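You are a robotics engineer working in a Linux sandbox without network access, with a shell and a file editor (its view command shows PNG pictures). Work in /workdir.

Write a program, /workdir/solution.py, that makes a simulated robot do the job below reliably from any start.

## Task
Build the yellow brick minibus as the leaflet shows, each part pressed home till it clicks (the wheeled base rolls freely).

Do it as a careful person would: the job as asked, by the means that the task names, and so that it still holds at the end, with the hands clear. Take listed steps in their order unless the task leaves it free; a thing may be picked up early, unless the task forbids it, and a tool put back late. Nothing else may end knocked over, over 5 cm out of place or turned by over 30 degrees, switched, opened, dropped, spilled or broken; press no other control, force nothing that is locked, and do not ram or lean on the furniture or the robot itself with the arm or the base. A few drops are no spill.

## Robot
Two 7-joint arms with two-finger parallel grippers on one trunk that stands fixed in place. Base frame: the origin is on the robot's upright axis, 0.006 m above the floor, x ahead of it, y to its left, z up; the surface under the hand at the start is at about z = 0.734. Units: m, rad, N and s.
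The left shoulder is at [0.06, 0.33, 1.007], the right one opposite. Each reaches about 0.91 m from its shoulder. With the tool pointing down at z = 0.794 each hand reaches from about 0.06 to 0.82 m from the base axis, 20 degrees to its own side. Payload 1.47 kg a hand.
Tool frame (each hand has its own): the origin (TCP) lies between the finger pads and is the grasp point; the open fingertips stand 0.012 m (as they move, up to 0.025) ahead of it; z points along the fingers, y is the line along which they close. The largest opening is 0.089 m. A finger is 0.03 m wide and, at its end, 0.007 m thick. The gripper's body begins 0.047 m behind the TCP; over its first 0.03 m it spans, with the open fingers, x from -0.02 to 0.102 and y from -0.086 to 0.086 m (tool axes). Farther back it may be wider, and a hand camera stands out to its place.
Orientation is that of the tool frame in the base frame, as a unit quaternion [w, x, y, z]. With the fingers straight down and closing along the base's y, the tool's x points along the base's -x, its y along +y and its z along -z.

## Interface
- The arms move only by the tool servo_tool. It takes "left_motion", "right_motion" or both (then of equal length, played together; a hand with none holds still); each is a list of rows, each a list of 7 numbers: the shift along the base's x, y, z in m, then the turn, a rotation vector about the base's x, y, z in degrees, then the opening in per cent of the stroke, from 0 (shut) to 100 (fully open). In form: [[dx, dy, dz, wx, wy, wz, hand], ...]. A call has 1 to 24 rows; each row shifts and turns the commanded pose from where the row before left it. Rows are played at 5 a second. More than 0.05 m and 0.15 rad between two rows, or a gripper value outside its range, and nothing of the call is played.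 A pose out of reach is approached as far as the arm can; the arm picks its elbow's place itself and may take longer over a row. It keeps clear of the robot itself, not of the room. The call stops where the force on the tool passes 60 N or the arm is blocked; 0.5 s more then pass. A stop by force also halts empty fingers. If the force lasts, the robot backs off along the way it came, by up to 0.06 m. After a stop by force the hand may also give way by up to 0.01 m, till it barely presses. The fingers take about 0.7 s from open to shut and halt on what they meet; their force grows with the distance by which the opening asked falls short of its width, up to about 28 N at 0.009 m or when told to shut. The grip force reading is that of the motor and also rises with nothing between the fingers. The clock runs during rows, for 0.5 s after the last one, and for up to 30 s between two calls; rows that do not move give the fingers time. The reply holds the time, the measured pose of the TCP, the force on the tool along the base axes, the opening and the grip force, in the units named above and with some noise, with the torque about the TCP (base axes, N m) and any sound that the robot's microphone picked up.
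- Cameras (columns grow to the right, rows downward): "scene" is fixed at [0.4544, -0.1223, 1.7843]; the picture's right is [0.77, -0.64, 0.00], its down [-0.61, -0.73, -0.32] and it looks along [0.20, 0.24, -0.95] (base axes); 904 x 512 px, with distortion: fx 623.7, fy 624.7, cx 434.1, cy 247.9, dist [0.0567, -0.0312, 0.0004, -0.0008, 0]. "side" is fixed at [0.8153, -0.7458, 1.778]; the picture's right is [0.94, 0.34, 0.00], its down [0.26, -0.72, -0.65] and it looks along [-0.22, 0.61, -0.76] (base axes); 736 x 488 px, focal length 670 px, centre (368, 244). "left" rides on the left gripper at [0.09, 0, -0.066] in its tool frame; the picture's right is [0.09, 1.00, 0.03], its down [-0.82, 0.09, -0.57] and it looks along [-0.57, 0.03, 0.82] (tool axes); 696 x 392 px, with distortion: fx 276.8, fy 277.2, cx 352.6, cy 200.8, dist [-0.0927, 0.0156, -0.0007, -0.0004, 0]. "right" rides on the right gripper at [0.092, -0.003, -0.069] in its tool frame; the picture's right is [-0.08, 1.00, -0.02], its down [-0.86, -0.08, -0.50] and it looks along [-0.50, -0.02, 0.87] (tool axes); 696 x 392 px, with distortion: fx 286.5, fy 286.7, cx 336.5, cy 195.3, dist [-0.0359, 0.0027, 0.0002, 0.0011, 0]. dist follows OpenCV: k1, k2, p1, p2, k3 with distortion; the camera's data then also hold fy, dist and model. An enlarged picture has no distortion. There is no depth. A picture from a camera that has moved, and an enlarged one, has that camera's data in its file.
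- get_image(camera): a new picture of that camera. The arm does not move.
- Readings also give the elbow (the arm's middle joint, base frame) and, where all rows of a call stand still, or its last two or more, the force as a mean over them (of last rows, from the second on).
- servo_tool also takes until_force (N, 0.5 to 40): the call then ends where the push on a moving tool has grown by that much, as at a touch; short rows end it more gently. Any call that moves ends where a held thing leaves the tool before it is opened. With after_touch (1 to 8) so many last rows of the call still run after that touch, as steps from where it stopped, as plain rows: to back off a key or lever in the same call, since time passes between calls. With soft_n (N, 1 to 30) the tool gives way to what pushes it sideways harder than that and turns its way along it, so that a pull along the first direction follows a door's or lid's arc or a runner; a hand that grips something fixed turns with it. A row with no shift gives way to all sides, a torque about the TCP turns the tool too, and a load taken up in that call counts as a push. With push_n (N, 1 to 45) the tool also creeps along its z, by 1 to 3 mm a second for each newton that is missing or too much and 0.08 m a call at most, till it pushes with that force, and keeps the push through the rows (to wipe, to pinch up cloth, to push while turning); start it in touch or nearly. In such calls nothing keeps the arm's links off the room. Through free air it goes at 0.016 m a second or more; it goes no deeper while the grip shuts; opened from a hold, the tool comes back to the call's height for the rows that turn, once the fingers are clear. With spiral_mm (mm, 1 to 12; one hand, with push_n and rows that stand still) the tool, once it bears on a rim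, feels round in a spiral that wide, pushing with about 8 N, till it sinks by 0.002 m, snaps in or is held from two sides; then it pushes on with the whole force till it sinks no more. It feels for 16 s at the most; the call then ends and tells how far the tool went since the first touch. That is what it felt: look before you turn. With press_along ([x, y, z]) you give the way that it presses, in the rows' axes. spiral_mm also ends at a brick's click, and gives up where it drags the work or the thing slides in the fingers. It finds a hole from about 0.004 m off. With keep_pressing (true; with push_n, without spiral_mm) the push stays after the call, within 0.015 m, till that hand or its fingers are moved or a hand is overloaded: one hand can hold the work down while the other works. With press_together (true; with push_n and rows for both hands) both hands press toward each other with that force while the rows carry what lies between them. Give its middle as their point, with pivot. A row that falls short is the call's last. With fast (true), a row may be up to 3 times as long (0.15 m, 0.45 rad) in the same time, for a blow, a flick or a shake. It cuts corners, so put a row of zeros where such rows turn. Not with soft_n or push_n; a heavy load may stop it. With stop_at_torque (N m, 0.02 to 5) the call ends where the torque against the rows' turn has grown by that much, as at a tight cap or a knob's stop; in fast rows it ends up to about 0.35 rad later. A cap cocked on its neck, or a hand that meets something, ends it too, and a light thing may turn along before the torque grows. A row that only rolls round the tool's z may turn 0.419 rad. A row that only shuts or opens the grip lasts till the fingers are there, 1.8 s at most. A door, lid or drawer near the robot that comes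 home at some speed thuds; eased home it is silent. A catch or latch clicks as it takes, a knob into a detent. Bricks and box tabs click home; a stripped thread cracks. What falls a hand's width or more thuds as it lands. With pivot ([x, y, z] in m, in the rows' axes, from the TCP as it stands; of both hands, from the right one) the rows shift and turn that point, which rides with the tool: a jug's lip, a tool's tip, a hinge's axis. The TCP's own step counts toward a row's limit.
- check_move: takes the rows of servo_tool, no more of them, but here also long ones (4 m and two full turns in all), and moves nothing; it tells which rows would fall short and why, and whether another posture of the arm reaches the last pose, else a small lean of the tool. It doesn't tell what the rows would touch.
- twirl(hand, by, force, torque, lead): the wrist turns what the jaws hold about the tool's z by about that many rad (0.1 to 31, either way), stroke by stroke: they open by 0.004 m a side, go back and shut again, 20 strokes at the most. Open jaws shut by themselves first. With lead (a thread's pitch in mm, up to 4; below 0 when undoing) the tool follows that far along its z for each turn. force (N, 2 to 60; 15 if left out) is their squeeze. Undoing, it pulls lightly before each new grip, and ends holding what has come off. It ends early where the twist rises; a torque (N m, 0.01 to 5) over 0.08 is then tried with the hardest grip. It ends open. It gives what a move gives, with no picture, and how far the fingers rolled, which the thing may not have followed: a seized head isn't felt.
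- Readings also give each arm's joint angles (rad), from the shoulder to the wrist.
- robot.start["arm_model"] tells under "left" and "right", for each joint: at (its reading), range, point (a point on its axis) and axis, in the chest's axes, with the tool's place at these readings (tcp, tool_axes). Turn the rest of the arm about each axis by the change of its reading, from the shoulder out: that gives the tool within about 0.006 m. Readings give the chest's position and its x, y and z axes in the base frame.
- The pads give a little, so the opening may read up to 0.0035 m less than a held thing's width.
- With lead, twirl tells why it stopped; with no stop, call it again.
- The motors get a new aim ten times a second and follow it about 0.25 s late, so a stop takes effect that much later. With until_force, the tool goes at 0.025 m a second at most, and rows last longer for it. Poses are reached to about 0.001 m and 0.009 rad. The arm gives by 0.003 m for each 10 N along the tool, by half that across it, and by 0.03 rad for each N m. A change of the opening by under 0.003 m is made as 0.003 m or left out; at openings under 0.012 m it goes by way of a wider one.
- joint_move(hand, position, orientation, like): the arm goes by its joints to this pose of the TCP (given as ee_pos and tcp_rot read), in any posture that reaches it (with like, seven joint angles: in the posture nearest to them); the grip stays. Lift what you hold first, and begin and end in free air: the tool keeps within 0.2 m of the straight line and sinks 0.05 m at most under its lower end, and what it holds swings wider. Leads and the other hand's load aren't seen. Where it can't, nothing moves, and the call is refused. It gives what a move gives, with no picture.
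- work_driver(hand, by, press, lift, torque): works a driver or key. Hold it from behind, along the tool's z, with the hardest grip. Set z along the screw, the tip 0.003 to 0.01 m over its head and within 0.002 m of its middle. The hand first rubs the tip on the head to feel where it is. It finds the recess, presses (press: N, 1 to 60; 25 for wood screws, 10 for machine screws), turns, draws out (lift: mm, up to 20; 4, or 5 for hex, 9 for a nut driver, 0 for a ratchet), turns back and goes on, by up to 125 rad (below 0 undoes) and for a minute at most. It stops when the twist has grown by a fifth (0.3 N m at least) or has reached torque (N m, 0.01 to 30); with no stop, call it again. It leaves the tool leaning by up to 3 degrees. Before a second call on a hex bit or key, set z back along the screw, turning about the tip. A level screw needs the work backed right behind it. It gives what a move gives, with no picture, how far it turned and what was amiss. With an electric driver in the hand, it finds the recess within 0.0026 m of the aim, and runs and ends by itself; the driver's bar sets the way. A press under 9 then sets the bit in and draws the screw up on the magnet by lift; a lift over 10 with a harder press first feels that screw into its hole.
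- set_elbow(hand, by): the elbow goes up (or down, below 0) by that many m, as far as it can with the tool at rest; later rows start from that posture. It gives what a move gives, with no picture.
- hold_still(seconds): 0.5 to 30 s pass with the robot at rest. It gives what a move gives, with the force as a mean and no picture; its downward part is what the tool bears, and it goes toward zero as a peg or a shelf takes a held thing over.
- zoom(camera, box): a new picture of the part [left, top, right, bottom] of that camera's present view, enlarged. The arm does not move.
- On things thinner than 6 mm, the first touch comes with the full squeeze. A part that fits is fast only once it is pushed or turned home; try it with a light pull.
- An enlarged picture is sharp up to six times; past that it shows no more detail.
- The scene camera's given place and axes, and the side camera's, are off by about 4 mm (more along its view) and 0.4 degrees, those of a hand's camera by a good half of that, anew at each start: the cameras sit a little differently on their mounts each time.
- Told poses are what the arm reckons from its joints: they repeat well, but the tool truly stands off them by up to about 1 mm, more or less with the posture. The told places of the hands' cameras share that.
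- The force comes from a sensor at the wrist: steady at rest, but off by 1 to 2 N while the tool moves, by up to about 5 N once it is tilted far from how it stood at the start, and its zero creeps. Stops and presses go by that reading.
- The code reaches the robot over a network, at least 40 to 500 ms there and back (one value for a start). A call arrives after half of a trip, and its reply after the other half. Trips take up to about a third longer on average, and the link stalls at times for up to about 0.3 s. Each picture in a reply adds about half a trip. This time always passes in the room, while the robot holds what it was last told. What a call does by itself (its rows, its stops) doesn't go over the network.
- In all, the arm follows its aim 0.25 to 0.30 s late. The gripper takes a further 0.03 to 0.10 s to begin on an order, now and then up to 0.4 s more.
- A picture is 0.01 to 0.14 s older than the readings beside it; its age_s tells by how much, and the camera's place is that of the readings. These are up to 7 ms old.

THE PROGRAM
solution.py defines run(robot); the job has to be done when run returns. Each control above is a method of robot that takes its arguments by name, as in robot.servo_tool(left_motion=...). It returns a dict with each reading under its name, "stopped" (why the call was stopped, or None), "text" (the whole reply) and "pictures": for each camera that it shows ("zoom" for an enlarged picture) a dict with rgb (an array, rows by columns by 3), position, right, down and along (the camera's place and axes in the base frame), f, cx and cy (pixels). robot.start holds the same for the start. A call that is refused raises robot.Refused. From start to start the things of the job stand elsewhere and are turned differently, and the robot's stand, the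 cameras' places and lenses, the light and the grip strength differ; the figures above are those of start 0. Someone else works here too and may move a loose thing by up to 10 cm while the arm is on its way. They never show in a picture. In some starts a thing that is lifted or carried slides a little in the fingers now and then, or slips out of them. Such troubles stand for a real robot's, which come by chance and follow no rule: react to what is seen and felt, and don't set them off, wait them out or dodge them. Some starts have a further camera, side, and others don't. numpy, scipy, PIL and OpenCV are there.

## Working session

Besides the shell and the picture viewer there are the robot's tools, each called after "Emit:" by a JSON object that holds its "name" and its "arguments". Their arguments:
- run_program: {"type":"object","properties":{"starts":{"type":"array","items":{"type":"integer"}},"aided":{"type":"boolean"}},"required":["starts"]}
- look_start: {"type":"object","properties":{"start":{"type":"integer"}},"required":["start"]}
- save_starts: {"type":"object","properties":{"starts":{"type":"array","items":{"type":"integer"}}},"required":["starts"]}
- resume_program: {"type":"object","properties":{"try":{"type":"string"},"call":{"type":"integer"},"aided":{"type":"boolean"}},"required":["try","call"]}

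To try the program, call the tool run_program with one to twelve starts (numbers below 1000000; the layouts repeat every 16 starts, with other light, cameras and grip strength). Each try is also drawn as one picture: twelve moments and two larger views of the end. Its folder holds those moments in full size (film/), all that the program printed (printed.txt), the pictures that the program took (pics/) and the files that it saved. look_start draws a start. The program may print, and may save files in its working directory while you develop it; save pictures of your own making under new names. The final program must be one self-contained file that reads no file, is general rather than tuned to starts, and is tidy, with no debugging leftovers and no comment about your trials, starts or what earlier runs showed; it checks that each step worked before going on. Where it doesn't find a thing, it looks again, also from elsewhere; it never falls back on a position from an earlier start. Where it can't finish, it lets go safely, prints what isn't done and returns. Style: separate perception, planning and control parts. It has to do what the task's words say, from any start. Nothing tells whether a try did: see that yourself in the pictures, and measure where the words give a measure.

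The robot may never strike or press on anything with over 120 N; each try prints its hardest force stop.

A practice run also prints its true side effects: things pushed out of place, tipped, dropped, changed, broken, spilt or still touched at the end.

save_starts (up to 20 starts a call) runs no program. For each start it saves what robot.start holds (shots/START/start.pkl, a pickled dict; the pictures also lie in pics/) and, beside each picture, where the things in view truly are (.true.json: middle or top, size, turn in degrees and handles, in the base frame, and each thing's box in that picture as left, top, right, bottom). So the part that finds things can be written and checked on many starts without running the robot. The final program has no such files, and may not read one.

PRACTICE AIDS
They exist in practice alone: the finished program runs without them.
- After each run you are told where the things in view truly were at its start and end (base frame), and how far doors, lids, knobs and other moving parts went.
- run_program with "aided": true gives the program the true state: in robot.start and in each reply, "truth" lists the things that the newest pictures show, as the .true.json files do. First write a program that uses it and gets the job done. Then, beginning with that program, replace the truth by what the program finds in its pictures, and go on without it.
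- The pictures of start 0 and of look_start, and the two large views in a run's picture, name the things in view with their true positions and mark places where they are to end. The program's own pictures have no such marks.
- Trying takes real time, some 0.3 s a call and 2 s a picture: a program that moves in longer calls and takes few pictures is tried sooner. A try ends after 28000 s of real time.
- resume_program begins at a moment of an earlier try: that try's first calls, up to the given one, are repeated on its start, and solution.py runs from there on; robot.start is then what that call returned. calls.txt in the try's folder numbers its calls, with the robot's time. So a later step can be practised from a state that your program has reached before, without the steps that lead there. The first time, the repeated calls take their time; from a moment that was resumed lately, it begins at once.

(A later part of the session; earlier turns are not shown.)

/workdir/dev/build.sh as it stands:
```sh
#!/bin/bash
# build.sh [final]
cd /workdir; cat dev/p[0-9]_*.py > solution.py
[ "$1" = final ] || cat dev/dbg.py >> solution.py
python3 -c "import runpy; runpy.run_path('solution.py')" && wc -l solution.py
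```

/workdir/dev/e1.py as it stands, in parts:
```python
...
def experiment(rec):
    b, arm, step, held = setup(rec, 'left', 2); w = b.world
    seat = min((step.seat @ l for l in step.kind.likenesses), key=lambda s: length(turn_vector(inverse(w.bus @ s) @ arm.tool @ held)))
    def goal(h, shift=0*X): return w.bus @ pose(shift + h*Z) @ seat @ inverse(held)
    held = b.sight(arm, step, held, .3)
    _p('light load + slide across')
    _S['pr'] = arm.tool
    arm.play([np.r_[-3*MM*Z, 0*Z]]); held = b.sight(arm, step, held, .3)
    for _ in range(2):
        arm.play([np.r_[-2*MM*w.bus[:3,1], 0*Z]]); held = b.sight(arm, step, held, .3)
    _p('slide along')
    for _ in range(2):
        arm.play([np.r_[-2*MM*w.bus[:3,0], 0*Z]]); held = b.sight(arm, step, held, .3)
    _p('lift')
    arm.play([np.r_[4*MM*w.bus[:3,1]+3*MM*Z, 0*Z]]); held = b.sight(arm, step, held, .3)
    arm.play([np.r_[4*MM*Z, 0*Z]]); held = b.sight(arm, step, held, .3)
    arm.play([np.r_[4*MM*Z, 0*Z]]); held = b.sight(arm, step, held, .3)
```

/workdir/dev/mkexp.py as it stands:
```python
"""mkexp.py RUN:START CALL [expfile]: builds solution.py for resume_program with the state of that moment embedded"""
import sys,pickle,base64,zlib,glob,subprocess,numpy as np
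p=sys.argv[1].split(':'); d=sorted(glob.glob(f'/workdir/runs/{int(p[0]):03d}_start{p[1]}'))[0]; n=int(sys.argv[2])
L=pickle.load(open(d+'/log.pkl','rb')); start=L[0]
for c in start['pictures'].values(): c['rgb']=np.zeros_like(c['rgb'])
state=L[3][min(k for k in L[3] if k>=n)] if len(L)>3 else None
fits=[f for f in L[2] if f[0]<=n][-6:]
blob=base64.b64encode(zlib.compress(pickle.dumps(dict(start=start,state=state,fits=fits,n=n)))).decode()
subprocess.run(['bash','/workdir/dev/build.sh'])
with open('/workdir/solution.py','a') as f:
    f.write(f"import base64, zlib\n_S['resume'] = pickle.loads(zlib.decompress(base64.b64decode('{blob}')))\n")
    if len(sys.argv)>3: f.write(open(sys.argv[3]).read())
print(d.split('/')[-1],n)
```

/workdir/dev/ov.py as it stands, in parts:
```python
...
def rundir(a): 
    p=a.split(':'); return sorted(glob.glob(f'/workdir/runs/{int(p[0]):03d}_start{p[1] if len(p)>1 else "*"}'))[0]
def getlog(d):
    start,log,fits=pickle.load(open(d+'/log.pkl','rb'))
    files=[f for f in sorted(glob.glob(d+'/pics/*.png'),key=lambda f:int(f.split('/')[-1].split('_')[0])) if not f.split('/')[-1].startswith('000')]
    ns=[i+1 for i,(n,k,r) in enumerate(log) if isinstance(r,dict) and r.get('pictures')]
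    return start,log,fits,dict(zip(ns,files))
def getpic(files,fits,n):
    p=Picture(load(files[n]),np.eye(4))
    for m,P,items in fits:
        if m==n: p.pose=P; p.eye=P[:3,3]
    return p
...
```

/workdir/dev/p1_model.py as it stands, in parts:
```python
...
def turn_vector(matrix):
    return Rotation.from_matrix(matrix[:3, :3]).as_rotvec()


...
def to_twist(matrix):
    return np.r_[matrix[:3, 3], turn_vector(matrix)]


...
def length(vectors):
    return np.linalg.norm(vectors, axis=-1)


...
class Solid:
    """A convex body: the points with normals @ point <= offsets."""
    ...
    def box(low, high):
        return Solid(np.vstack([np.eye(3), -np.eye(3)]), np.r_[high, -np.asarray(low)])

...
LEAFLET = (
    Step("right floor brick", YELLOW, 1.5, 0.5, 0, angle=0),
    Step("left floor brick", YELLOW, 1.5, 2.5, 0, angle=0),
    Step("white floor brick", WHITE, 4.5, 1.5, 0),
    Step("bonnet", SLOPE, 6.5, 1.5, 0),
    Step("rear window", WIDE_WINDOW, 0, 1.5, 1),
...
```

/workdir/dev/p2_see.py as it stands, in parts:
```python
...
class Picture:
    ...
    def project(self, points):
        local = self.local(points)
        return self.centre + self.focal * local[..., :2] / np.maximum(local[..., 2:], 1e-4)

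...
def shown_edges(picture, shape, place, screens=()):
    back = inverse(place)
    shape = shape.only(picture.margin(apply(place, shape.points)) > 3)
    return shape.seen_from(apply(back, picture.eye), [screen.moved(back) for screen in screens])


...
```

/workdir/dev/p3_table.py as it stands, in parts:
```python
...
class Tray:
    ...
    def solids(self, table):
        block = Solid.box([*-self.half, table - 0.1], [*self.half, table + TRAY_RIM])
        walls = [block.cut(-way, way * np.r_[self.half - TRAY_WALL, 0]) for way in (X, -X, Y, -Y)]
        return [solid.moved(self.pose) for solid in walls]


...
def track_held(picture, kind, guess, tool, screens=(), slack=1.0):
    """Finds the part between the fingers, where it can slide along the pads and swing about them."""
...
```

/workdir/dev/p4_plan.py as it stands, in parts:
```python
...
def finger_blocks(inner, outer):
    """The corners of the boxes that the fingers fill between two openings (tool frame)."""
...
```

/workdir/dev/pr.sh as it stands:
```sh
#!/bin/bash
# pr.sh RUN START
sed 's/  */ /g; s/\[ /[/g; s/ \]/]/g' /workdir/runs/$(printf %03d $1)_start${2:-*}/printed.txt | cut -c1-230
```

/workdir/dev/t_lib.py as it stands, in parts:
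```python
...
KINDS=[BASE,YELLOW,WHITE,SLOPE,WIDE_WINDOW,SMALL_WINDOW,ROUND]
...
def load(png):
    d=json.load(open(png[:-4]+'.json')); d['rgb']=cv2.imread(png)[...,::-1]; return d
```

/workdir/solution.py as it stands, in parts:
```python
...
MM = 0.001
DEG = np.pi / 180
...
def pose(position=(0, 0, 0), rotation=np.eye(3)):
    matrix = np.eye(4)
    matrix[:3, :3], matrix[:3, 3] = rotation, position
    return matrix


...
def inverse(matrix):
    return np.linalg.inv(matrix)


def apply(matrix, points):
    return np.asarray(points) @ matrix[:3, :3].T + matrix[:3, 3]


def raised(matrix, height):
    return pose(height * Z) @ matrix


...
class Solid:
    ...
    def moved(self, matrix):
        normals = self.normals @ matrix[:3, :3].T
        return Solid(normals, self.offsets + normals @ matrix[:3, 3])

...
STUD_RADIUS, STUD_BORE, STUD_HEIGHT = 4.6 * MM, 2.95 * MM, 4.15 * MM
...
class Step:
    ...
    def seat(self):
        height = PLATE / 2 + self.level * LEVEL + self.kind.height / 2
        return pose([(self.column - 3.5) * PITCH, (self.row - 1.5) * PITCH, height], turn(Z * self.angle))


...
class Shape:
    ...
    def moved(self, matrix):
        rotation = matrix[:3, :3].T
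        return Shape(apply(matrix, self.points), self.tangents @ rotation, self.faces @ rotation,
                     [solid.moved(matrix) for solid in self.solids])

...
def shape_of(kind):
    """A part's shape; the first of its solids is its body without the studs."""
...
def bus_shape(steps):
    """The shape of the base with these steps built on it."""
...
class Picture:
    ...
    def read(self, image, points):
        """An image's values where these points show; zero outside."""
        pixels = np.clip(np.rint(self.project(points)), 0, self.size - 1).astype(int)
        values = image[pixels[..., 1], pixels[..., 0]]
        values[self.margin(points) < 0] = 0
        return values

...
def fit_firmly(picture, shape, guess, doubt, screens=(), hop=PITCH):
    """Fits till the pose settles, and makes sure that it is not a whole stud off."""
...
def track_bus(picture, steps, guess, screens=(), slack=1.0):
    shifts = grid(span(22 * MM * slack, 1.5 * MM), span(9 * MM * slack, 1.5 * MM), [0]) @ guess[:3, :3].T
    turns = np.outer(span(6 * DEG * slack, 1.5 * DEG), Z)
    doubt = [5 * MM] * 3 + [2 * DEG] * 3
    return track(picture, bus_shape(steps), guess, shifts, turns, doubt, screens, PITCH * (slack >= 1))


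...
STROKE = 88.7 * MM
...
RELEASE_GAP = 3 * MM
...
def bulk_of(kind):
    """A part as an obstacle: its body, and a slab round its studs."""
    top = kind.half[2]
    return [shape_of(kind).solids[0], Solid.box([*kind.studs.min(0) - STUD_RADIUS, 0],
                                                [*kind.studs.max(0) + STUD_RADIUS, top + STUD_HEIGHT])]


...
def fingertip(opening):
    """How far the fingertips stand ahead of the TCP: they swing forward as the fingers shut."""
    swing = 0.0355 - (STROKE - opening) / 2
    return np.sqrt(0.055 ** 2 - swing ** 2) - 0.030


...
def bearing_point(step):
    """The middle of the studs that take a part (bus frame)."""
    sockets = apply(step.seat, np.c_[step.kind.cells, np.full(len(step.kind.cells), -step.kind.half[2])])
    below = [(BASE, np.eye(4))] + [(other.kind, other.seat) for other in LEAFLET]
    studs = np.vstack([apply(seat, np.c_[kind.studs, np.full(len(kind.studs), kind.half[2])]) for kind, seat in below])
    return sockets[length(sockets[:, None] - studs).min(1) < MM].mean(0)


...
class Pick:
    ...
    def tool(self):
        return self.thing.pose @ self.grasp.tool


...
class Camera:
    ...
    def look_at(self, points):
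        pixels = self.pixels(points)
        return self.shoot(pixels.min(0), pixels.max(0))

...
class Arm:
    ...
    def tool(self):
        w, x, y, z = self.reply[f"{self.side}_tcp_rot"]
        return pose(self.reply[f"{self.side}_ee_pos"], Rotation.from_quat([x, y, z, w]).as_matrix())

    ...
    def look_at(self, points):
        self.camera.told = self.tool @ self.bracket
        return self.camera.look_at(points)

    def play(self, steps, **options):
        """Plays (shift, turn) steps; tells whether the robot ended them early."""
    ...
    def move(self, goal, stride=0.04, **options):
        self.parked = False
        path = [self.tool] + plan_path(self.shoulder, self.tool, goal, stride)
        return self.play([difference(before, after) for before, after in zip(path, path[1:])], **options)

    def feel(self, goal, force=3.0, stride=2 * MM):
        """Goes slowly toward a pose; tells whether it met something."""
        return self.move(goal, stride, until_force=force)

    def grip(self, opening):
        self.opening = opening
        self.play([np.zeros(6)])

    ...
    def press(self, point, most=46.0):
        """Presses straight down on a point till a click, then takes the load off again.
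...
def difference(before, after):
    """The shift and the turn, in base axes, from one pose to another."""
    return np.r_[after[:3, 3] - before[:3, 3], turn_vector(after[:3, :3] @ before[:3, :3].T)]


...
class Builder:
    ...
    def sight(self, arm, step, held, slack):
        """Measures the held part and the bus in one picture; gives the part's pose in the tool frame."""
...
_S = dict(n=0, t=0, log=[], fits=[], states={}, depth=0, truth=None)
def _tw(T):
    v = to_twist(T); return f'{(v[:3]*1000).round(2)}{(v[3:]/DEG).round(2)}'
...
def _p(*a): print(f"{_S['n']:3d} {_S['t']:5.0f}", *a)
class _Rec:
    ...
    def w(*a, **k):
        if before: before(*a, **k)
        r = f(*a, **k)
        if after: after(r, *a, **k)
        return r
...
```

Emit:
{"name": "resume_program", "arguments": {"try": "017_start20", "call": 118, "aided": true}}

```text
start 20: the program ran to its end; ended at 218 s after 18 calls; force stops 0; side effects: minibus is still touched; picture: runs/018_start20/film.png
truly, at the start (base frame, m): dark grey wheeled base middle [0.631, 0.089, 0.761], turned -11.0 degrees; yellow two-by-four brick middle [0.633, 0.468, 0.758], turned -63.0 degrees; yellow two-by-four brick middle [0.732, -0.26, 0.758], turned 156.0 degrees; white two-by-four brick middle [0.7, -0.084, 0.758], turned 124.0 degrees; yellow two-by-four sloped brick middle [0.664, 0.285, 0.758], turned -144.0 degrees; blue one-by-four window frame middle [0.719, 0.454, 0.768], turned -73.0 degrees; blue one-by-two window frame middle [0.703, 0.337, 0.768], turned -97.0 degrees; blue one-by-two window frame middle [0.643, -0.211, 0.768], turned 132.0 degrees; blue one-by-four window frame middle [0.631, 0.38, 0.768], turned 93.0 degrees; yellow two-by-four brick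 middle [0.567, 0.355, 0.758], turned 110.0 degrees; white two-by-four brick middle [0.561, 0.443, 0.758], turned 115.0 degrees; yellow two-by-four brick middle [0.778, -0.137, 0.758], turned 135.0 degrees; orange round brick middle [0.665, -0.152, 0.758], turned -132.0 degrees; toy wheel middle [0.591, 0.138, 0.757], turned to 0.0 degrees (shut 0.0, open 360.0); left brick tray middle [0.678, 0.376, 0.751], turned -81.0 degrees; toy wheel middle [0.576, 0.059, 0.757], turned to 0.0 degrees (shut 0.0, open 360.0)
truly, at the end (base frame, m): dark grey wheeled base middle [0.497, 0.003, 0.761], turned -91.0 degrees; yellow two-by-four brick middle [0.481, 0.035, 0.786], turned -91.0 degrees; yellow two-by-four brick middle [0.513, 0.034, 0.786], turned -91.0 degrees; white two-by-four brick middle [0.7, -0.084, 0.758], turned 124.0 degrees; yellow two-by-four sloped brick middle [0.664, 0.285, 0.758], turned -144.0 degrees; blue one-by-four window frame middle [0.719, 0.454, 0.768], turned -73.0 degrees; blue one-by-two window frame middle [0.703, 0.337, 0.768], turned -97.0 degrees; blue one-by-two window frame middle [0.643, -0.211, 0.768], turned 132.0 degrees; blue one-by-four window frame middle [0.631, 0.38, 0.768], turned 93.0 degrees; yellow two-by-four brick middle [0.567, 0.355, 0.758], turned 110.0 degrees; white two-by-four brick middle [0.497, -0.015, 0.798], turned -1.0 degrees; yellow two-by-four brick middle [0.778, -0.137, 0.758], turned 135.0 degrees; orange round brick middle [0.665, -0.152, 0.758], turned -132.0 degrees; toy wheel middle [0.536, -0.047, 0.757], turned to -11.5 degrees (shut 0.0, open 360.0); toy wheel middle [0.456, -0.046, 0.757], turned to -13.7 degrees (shut 0.0, open 360.0); toy wheel middle [0.537, 0.051, 0.757], turned to -23.6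 degrees (shut 0.0, open 360.0)
truly, parts that move: toy wheel turns from 0 (shut) to 360 (open) degrees: 0 at the start, 0 to 0 on the way, 0 at the end; toy wheel turns from 0 (shut) to 360 (open) degrees: 0 at the start, 0 to 0 on the way, 0 at the end; toy wheel turns from 0 (shut) to 360 (open) degrees: 0 at the start, 0 to 0 on the way, 0 at the end; toy wheel turns from 0 (shut) to 360 (open) degrees: 0 at the start, 0 to 0 on the way, 0 at the end; toy wheel turns from 0 (shut) to 360 (open) degrees: 1.6 at the start, 1.6 to 1.6 on the way, 1.6 at the end; toy wheel turns from 0 (shut) to 360 (open) degrees: 0.9 at the start, 0.9 to 0.9 on the way, 0.9 at the end; toy wheel turns from 0 (shut) to 360 (open) degrees: 1.5 at the start, 1.5 to 1.5 on the way, 1.5 at the end; toy wheel turns from 0 (shut) to 360 (open) degrees: 1.3 at the start, 1.3 to 1.3 on the way, 1.3 at the end
```

```bash
cd /workdir && dev/pr.sh 18; python3 - <<'E'
import pickle
s,log,f=pickle.load(open('/workdir/runs/018_start20/log.pkl','rb'))
for i,(n,k,r) in enumerate(log):
    if 'truth' in r and n=='zoom':
        print(i+1,[(t['name'][:8],t['centre'],t['foot_top_z'],t['yaw']) for t in r['truth'] if 'wheel' not in t['name'] or 'base' in t['name']][:4:3])
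print(log[0][2]['truth'][0])
E
```

```text
 1 0 sight q 0.65 0.71 off [0.61 0.72 3.86][-0.11 -0.01 -0.29] dheld [-0.64 0.08 -0.17][-0.02 0.07 -0.06] bus [496.9 -1.4 770.1] h-90.8 t0.1 F [-0.2 0.1 0.7]
 1 0 light load + slide across
 2 209 press [0. 0. -3. 0. 0. 0.] [-0.2 0.5 0. -0. -0.2 0.] [-1. 0. 5.4] [0.1 0.13 0.02]
 3 209 sight q 0.63 0.72 off [0.71 0.51 3.86][-0.2 -0.03 -0.11] dheld [0.16 -0.03 0.01][-0.25 -0.03 -0.15] bus [496.8 -1. 770.1] h-90.8 t0.1 F [-1. 0. 5.4]
 4 210 press [-2. 0. -0. 0. 0. 0.] [-0.4 1. 0. -0. -0.2 0.] [1.2 -0.2 4.3] [0.11 0.04 -0.03]
 5 210 sight q 0.64 0.72 off [0.75 0.36 3.88][-0.14 -0.03 -0.15] dheld [0.37 -0.13 -0.03][0.07 0.04 0.02] bus [496.9 -0.8 770.1] h-90.8 t0.1 F [1.2 -0.2 4.3]
 6 211 press [-2. 0. -0. 0. 0. 0.] [-2.9 0.8 0.1 -0. -0.2 0.] [1.1 0.1 4.3] [0.08 0. -0.03]
 7 211 sight q 0.61 0.72 off [0.82 -2.03 3.92][0.07 -0.07 -0.34] dheld [-0.22 0.24 0.12][0.19 0. 0.21] bus [496.7 -0.7 770.1] h-90.8 t0.1 F [1.1 0.1 4.3]
 7 211 slide along
 8 212 press [0. 2. 0. 0. 0. 0.] [-3.1 2.1 0. -0. -0.2 0.] [1.2 -0.2 4.4] [0.11 0.04 -0.03]
 9 212 sight q 0.62 0.73 off [0.85 -2.2 3.94][0.06 -0.06 -0.37] dheld [-0.07 -0.22 -0.23][-0. -0.02 0.01] bus [496.9 0.7 770.2] h-90.8 t0.1 F [1.2 -0.2 4.4]
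 10 214 press [0. 2. 0. 0. 0. 0.] [-3.4 4.2 0. -0. -0.2 0.] [-0.2 0.5 4.5] [-0.06 -0.11 0.]
 11 214 sight q 0.64 0.70 off [0.78 -2.48 3.87][-0.04 0. -0.31] dheld [-0.14 0.07 0.16][-0.12 -0.03 -0.09] bus [496.7 2.8 770.1] h-90.8 t0.1 F [-0.2 0.5 4.5]
 11 214 lift
 12 215 press [4. -0.1 3. 0. 0. 0.] [-0.8 5.5 -0.1 0. 0. 0.] [-0.7 0.1 0.7] [0. -0.08 0.]
 13 215 sight q 0.63 0.72 off [0.51 0.02 3.9][-0.03 -0.04 -0.34] dheld [0.31 -0.03 -0.22][0.14 0.04 0.05] bus [496.9 3.6 770.1] h-90.8 t0.0 F [-0.7 0.1 0.7]
 14 216 press [0. 0. 4. 0. 0. 0.] [-0.7 5.5 4. -0.2 0. -0.] [-0.3 0.1 0.2] [-0.02 -0.04 -0.01]
 15 216 sight q 0.63 0.73 off [0.32 -0.02 7.91][-0.01 -0.01 -0.43] dheld [-0.11 0.14 0.11][0.05 -0.19 0.08] bus [496.9 3.5 770.1] h-90.8 t0.1 F [-0.3 0.1 0.2]
 16 217 press [0. 0. 4. 0. 0. 0.] [0.3 5.3 8.5 -0.2 0. -0.] [-0.4 0.2 0.] [-0.02 -0.06 -0.01]
 17 217 sight q 0.63 0.70 off [0.79 1. 12.13][-0.06 -0.08 -0.35] dheld [0.36 -0.15 0.43][-0.01 0.08 -0.09] bus [497. 3.4 770.] h-90.8 t0.1 F [-0.4 0.2 0.]
real 22 cpu 1
 
1 [('dark gre', [0.497, -0.002, 0.761], [0.743, 0.779], -91.0), ('white tw', [0.7, -0.084, 0.758], [0.747, 0.77], 124.0)]
3 [('dark gre', [0.497, -0.002, 0.761], [0.743, 0.779], -91.0), ('white tw', [0.7, -0.084, 0.758], [0.747, 0.77], 124.0)]
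5 [('dark gre', [0.497, -0.002, 0.761], [0.743, 0.779], -91.0), ('white tw', [0.7, -0.084, 0.758], [0.747, 0.77], 124.0)]
7 [('dark gre', [0.497, -0.002, 0.761], [0.743, 0.779], -91.0), ('white tw', [0.7, -0.084, 0.758], [0.747, 0.77], 124.0)]
9 [('dark gre', [0.497, 0.0, 0.761], [0.743, 0.779], -91.0), ('white tw', [0.7, -0.084, 0.758], [0.747, 0.77], 124.0)]
11 [('dark gre', [0.497, 0.002, 0.761], [0.743, 0.779], -91.0), ('white tw', [0.7, -0.084, 0.758], [0.747, 0.77], 124.0)]
13 [('dark gre', [0.497, 0.003, 0.761], [0.743, 0.779], -91.0), ('white tw', [0.7, -0.084, 0.758], [0.747, 0.77], 124.0)]
15 [('dark gre', [0.497, 0.003, 0.761], [0.743, 0.779], -91.0), ('white tw', [0.7, -0.084, 0.758], [0.747, 0.77], 124.0)]
17 [('dark gre', [0.497, 0.003, 0.761], [0.743, 0.779], -91.0), ('white tw', [0.7, -0.084, 0.758], [0.747, 0.77], 124.0)]
{'name': 'dark grey wheeled base', 'centre': [0.497, -0.002, 0.761], 'size': [0.128, 0.09, 0.036], 'yaw': -91.0, 'tilt': 0, 'foot_top_z': [0.743, 0.779]}
```

```bash
cd /workdir
python3 - <<'E'
import json,glob
S=set()
for f in glob.glob('/workdir/shots/*/pics/*scene*.true.json')+glob.glob('/workdir/shots/*/*scene*.true.json'):
    d=json.load(open(f)); d=d if isinstance(d,list) else d.get('things',d)
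    for t in d: S.add((t['name'][:28],tuple(t['size'])))
for s in sorted(S): print(s)
E
python3 - <<'E'
s=open('/workdir/dev/e1.py').read()
s=s[:s.index("    held = b.sight(arm, step, held, .3)\n    _p('light")]+'''
    for attempt in range(5):
        arm.move(goal(STUD_HEIGHT + 3*MM)); held = b.sight(arm, step, held, .3)
        arm.feel(goal(0), 4, 1.5*MM); held = b.sight(arm, step, held, .3)
        _S['pr'] = t0 = arm.tool; y = w.bus[:3,1]
        arm.play([np.r_[-1.75*MM*Z, 0*Z]]*2 + [np.r_[-1.17*MM*y, 0*Z]]*3); held = b.sight(arm, step, held, .3)
        arm.play([np.r_[1.25*MM*y, 0*Z]]*6); held = b.sight(arm, step, held, .3)
        off = (inverse(w.bus) @ arm.tool @ held @ inverse(seat)); off = apply(off, seat[:3,3]) - seat[:3,3]
        arm.play([difference(pose(-3.5*MM*Z + 4*MM*y) @ t0, arm.tool)]); _S['pr'] = None
        held = b.sight(arm, step, held, .3)
        if abs(off[1]) < .8*MM: break
    _p('caught; fingertip press')
    arm.grip(0.0635 + 2*RELEASE_GAP); part = arm.tool @ held
    arm.move(raised(arm.tool, 0.045), 0.015)
    def look():
        pic = arm.look_at(apply(w.bus, 1.1*bus_shape(w.built + (step,)).points))
        p, q = fit_firmly(pic, shape_of(step.kind), w.bus @ pose(look.h*Z) @ seat, [4*MM]*3 + [3*DEG]*3, arm.screens, 0)[:2]
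        w.bus, qb = track_bus(pic, w.built, w.bus, arm.screens + [s.moved(p) for s in bulk_of(step.kind)])
        _p('look', q, qb, _tw(inverse(w.bus @ seat) @ p))
    look.h = 3*MM; look()
    arm.grip(0)
    top = apply(w.bus, bearing_point(step) + (step.kind.height + STUD_HEIGHT + fingertip(0)) * Z)
    g = pose(top, arm.tool[:3,:3])
    arm.move(raised(g, 5*MM)); _p(arm.feel(raised(g, -3*MM)), (arm.tool[:3,3] - top)*1000)
    _p(arm.press(top - fingertip(0)*Z, 50))
    arm.move(raised(arm.tool, 0.04), 0.015); arm.grip(STROKE); look.h = 0; look()
'''
open('/workdir/dev/e2.py','w').write(s)
E
python3 dev/mkexp.py 17:20 118 dev/e2.py
```

```text
1515 solution.py
017_start20 118Traceback (most recent call last):
  File "<stdin>", line 5, in <module>
KeyError: 'size'
```

Emit:
{"name": "resume_program", "arguments": {"try": "017_start20", "call": 118}}

```text
start 20: the program ran to its end; ended at 233 s after 26 calls; force stops 0; side effects: none; picture: runs/019_start20/film.png
truly, at the start (base frame, m): dark grey wheeled base middle [0.631, 0.089, 0.761], turned -11.0 degrees; yellow two-by-four brick middle [0.633, 0.468, 0.758], turned -63.0 degrees; yellow two-by-four brick middle [0.732, -0.26, 0.758], turned 156.0 degrees; white two-by-four brick middle [0.7, -0.084, 0.758], turned 124.0 degrees; yellow two-by-four sloped brick middle [0.664, 0.285, 0.758], turned -144.0 degrees; blue one-by-four window frame middle [0.719, 0.454, 0.768], turned -73.0 degrees; blue one-by-two window frame middle [0.703, 0.337, 0.768], turned -97.0 degrees; blue one-by-two window frame middle [0.643, -0.211, 0.768], turned 132.0 degrees; blue one-by-four window frame middle [0.631, 0.38, 0.768], turned 93.0 degrees; yellow two-by-four brick middle [0.567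, 0.355, 0.758], turned 110.0 degrees; white two-by-four brick middle [0.561, 0.443, 0.758], turned 115.0 degrees; yellow two-by-four brick middle [0.778, -0.137, 0.758], turned 135.0 degrees; orange round brick middle [0.665, -0.152, 0.758], turned -132.0 degrees; toy wheel middle [0.591, 0.138, 0.757], turned to 0.0 degrees (shut 0.0, open 360.0); left brick tray middle [0.678, 0.376, 0.751], turned -81.0 degrees; toy wheel middle [0.576, 0.059, 0.757], turned to 0.0 degrees (shut 0.0, open 360.0)
truly, at the end (base frame, m): dark grey wheeled base middle [0.496, -0.005, 0.761], turned -90.0 degrees; yellow two-by-four brick middle [0.481, 0.027, 0.786], turned -90.0 degrees; yellow two-by-four brick middle [0.513, 0.027, 0.786], turned -90.0 degrees; white two-by-four brick middle [0.7, -0.084, 0.758], turned 124.0 degrees; yellow two-by-four sloped brick middle [0.664, 0.285, 0.758], turned -144.0 degrees; blue one-by-four window frame middle [0.719, 0.454, 0.768], turned -73.0 degrees; blue one-by-two window frame middle [0.703, 0.337, 0.768], turned -97.0 degrees; blue one-by-two window frame middle [0.643, -0.211, 0.768], turned 132.0 degrees; blue one-by-four window frame middle [0.631, 0.38, 0.768], turned 93.0 degrees; yellow two-by-four brick middle [0.567, 0.355, 0.758], turned 110.0 degrees; white two-by-four brick middle [0.496, -0.021, 0.786], turned 0.0 degrees; yellow two-by-four brick middle [0.778, -0.137, 0.758], turned 135.0 degrees; orange round brick middle [0.665, -0.152, 0.758], turned -132.0 degrees; toy wheel middle [0.456, -0.053, 0.757], turned to 20.5 degrees (shut 0.0, open 360.0); toy wheel middle [0.536, -0.054, 0.757], turned to 18.9 degrees (shut 0.0, open 360.0); toy wheel middle [0.457, 0.045, 0.757], turned to 12.0 degrees (shut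 0.0, open 360.0)
truly, parts that move: toy wheel turns from 0 (shut) to 360 (open) degrees: 0 at the start, 0 to 0 on the way, 0 at the end; toy wheel turns from 0 (shut) to 360 (open) degrees: 0 at the start, 0 to 0 on the way, 0 at the end; toy wheel turns from 0 (shut) to 360 (open) degrees: 9.2 at the start, 7.9 to 11.4 on the way, 11.4 at the end; toy wheel turns from 0 (shut) to 360 (open) degrees: 7 at the start, 5.7 to 9.7 on the way, 9.7 at the end; toy wheel turns from 0 (shut) to 360 (open) degrees: -2.9 at the start, -2.9 to -2.9 on the way, -2.9 at the end; toy wheel turns from 0 (shut) to 360 (open) degrees: -1 at the start, -1 to 2.7 on the way, 2.7 at the end; toy wheel turns from 0 (shut) to 360 (open) degrees: 13.3 at the start, 10 to 13.3 on the way, 10 at the end; toy wheel turns from 0 (shut) to 360 (open) degrees: 13.4 at the start, 12.9 to 16.6 on the way, 16.6 at the end
```

```bash
cd /workdir && dev/pr.sh 19
```

```text
 2 208 sight q 0.61 0.73 off [-0.93 -0.34 7.02][0.02 0.01 0.02] dheld [-0.3 0.12 -0.08][-0.04 0.02 0.18] bus [496.9 -1.5 770.1] h-90.9 t0.1 F [-0.2 0. -0.1]
 4 211 sight q 0.62 0.71 off [-0.59 -0.07 3.05][-0.19 -0.06 0.14] dheld [-0.02 -0.11 -0.19][-0.2 0.05 -0.3] bus [496.6 -2.7 770.1] h-90.7 t0.1 F [-0.8 0.2 0.7]
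 5 213 press [-3.5 0. -3.5 0. 0. 0.] [0. 1. -0.1 -0.2 -0.2 -0.] [3.2 0.1 4.5] [-0.02 0. -0.08]
 6 213 sight q 0.61 0.72 off [-0.55 -0.07 2.97][0.26 -0.18 0.04] dheld [0.03 -0.01 -0.04][0.21 -0.12 0.1] bus [496.8 -1.8 770.1] h-90.7 t0.1 F [3.2 0.1 4.5]
 7 215 press [7.5 -0.1 0. 0. 0. 0.] [0.4 -1.5 -0.2 -0.1 0.2 -0.1] [-7.3 0.1 7.2] [0. 0.02 0.09]
 8 215 sight q 0.61 0.72 off [-0.58 -0.02 2.8][-0.2 -0.07 -0.04] dheld [0.03 0.25 0.19][-0.03 0.04 0.04] bus [496.7 -4.3 770.] h-90.7 t0.1 F [-7.3 0.1 7.2]
 9 216 press [-3.6 -1.5 3.3 -0.1 0.2 -0.1] [0.4 -0.4 -0.1 -0.1 0.2 -0.] [-0.8 0.2 0.1] [-0.08 -0.01 0.]
 10 216 sight q 0.62 0.72 off [-0.6 -0.04 2.81][-0.2 -0.02 0.] dheld [-0.04 -0. -0.04][0.04 -0.05 -0.03] bus [496.7 -3.1 770.2] h-90.7 t0.1 F [-0.8 0.2 0.1]
 10 216 caught; fingertip press
 13 220 look 0.6802101232816496 0.734484704906593 [0.14 0.11 3.13][-0.07 -0.03 -0.14]
 16 224 True [-0.09 0.49 3.2]
 17 224 press [-0.1 0.2 -4. -0. -0. 0.] [0. -1.9 -0.3 -0.1 -0.2 -0.1] [-1.8 0.3 6.4] [0.01 0.03 0.01]
 18 225 press [-1.1 2.1 -4. 0.1 0.2 0.1] [-0.1 -1.4 -0.4 -0.3 -0.3 -0.1] [-2.2 0. 12.3] [0.03 0.09 0.01]
 19 226 press [-1.2 1.4 -4. 0.4 0.3 0.1] [-0.1 -1.1 -0.4 0.1 -0.2 -0.1] [-1.8 0.2 17.6] [-0.02 0.04 0.02]
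 20 227 press [-1. 1.2 -4. -0.1 0.2 0.1] [0.1 -0.9 -0.8 -0.3 0. 0.1] [-2.2 0.1 22.8] [-0.04 0.08 -0.09]
 21 228 ! ['heard: click'] None
 21 228 press [-1.4 1. -4. 0.3 0. -0.2] [-0.4 -0.3 -3.1 0.1 -0.2 0.3] [-0.9 0. 24.6] [0.02 0.08 0.03]
 22 229 press [4.4 -6.1 16.9 -0.5 -1. 0.2] [-0.9 -0.7 -3. 0.3 -0.5 0.2] [0.3 0.2 0.4] [-0.03 0. -0.01]
 22 229 True
 25 232 look 0.6646585129014212 0.7450152873537488 [0.1 0.04 0.05][0.16 -0.3 -0.09]
real 40 cpu 1
 
```

```bash
cd /workdir; ls runs/019_start20/pics | head -5; cd dev; python3 - <<'E'
import sys; sys.argv=['x']
from ov import *
d=rundir('19'); start,log,fits,files=getlog(d); print(files)
K={k.name:k for k in KINDS}
n=10; p=getpic(files,fits,n)
im=cv2.resize(np.clip(p.rgb*1.8,0,255).astype('uint8'),None,fx=2,fy=2,interpolation=cv2.INTER_CUBIC)
its=[(shape_of(K[k]) if isinstance(k,str) else bus_shape(tuple(LEAFLET[i] for i in k)),T) for m,P,items in fits if m==n for k,T,q in items]
for i,(sh,T) in enumerate(its):
    e=shown_edges(p,sh,T,[its[0][0].solids[0].moved(its[0][1])] if i else [])
    for u,v in np.rint(p.project(apply(T,e.points))*2+.5).astype(int): cv2.circle(im,(u,v),1,(255,0,255) if i==0 else (0,255,0),-1)
cv2.imwrite('/workdir/pics/m.png',im[...,::-1])
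E
```

```text
144_zoom.json
144_zoom.png
146_zoom.json
146_zoom.png
148_zoom.json
{2: '/workdir/runs/019_start20/pics/144_zoom.png', 4: '/workdir/runs/019_start20/pics/146_zoom.png', 6: '/workdir/runs/019_start20/pics/148_zoom.png', 8: '/workdir/runs/019_start20/pics/150_zoom.png', 10: '/workdir/runs/019_start20/pics/152_zoom.png', 13: '/workdir/runs/019_start20/pics/154_zoom.png', 25: '/workdir/runs/019_start20/pics/158_zoom.png'}
```

View /workdir/pics/m.png

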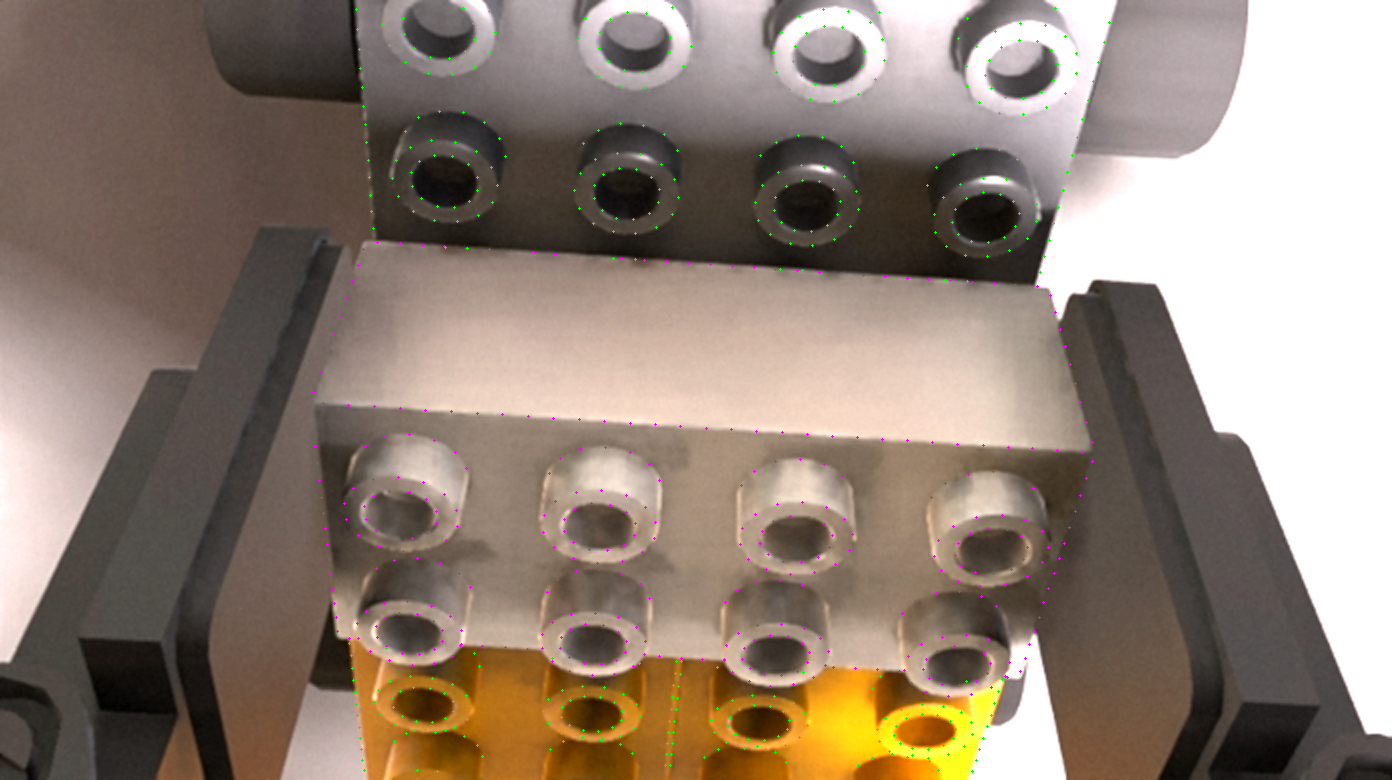

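```bash
cd /workdir/dev; cat > t4.py <<'E'
import sys; sys.argv=['x']
from ov import *
K={k.name:k for k in KINDS}
def screens2(tool,w,inn,spare):
    sp=np.array([spare,0,spare]); return [Solid.box(lo-sp,hi+sp).moved(tool) for lo,hi in finger_blocks(w+inn,w+3*MM)]
for run,ns in (('19',[4,10]),('17:20',[68,75,93,100]),('17:21',[77,95,104]),('18',[1,7])):
    d=rundir(run); start,log,fits,files=getlog(d)
    for n in ns:
        p=getpic(files,fits,n); (k,T,q),(ids,B,qb)=[items[0] for m,P,items in fits if m==n]
        side=log[n-1][1]['camera']; r=log[n-1][2]; w,x,y,z=r[side+'_tcp_rot']; tool=pose(r[side+'_ee_pos'],Rotation.from_quat([x,y,z,w]).as_matrix()); wd=r[side+'_grip_width']
        step=LEAFLET[len(ids)]; out=''
        for inn,sp in ((1*MM,1.5*MM),(-2*MM,1.5*MM)):
            sc=screens2(tool,wd,inn,sp)
            P,q=track_held(p,K[k],T,tool,sc,.3); Bb,qb=track_bus(p,LEAFLET[:len(ids)],B,sc+[s.moved(P) for s in bulk_of(K[k])],.3)
            rel=min((inverse(Bb)@P@inverse(step.seat@l) for l in step.kind.likenesses),key=lambda T:length(turn_vector(T))); c=pose(bearing_point(step)); v=to_twist(inverse(c)@rel@c)
            out+=f' | {q:.2f} {(v[:3]*1000).round(2)} {(v[3:]/DEG).round(1)}'
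        print(run,n,out)
E
python3 t4.py
```

```text
Traceback (most recent call last):
  File "/workdir/dev/t4.py", line 10, in <module>
    side=log[n-1][1]['camera']; r=log[n-1][2]; w,x,y,z=r[side+'_tcp_rot']; tool=pose(r[side+'_ee_pos'],Rotation.from_quat([x,y,z,w]).as_matrix()); wd=r[side+'_grip_width']
                                                       ~^^^^^^^^^^^^^^^^^
KeyError: 'left_tcp_rot'
```

```bash
cd /workdir/dev; sed -i "s/r=log\[n-1\]\[2\];/r=([start]+[l[2] for l in log[:n] if side+'_tcp_rot' in l[2]])[-1];/" t4.py; python3 t4.py
```

```text
19 4  | 0.61 [-0.92 -0.35  7.03] [0. 0. 0.] | 0.62 [-0.39 -0.29  7.37] [ 0.  -0.2  0.1]
19 10  | 0.61 [-0.58 -0.02  2.8 ] [-0.2 -0.1 -0. ] | 0.62 [-0.13  0.02  3.1 ] [-0.2 -0.2 -0.1]
17:20 68  | 0.70 [-0.03 -0.19  3.34] [ 0.1 -0.  -0.1] | 0.72 [-0.01 -0.12  3.4 ] [ 0.1 -0.1 -0. ]
17:20 75  | 0.68 [-0.06 -0.18 -0.07] [ 0.3  0.2 -0.1] | 0.69 [-0.02 -0.15 -0.03] [0.2 0.1 0. ]
17:20 93  | 0.71 [ 0.02 -0.15  3.33] [-0.1 -0.3  0.1] | 0.71 [0.01 0.17 3.55] [-0.  -0.3  0.1]
17:20 100  | 0.70 [ 0.02 -0.19 -0.09] [-0.2 -0.   0. ] | 0.71 [0.02 0.15 0.14] [-0.1  0.  -0. ]
17:21 77  | 0.60 [-0.13 -0.09  0.13] [0.1 0.  0. ] | 0.60 [-0.24 -0.07  0.22] [0.2 0.1 0. ]
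17:21 95  | 0.73 [0.63 0.61 4.11] [ 0.2 -0.   0. ] | 0.73 [0.62 0.92 4.34] [ 0.3  0.  -0. ]
17:21 104  | 0.71 [0.35 0.41 4.28] [-1.9 -0.  -0.1] | 0.71 [0.39 0.56 4.38] [-1.8 -0.1 -0.1]
18 1  | 0.67 [0.59 0.71 3.86] [-0.1  0.  -0.3] | 0.67 [0.98 0.76 4.11] [-0.1 -0.1 -0.3]
18 7  | 0.64 [0.74 0.36 3.87] [-0.1 -0.  -0.2] | 0.66 [1.12 0.4  4.12] [-0.1 -0.2 -0.2]
```

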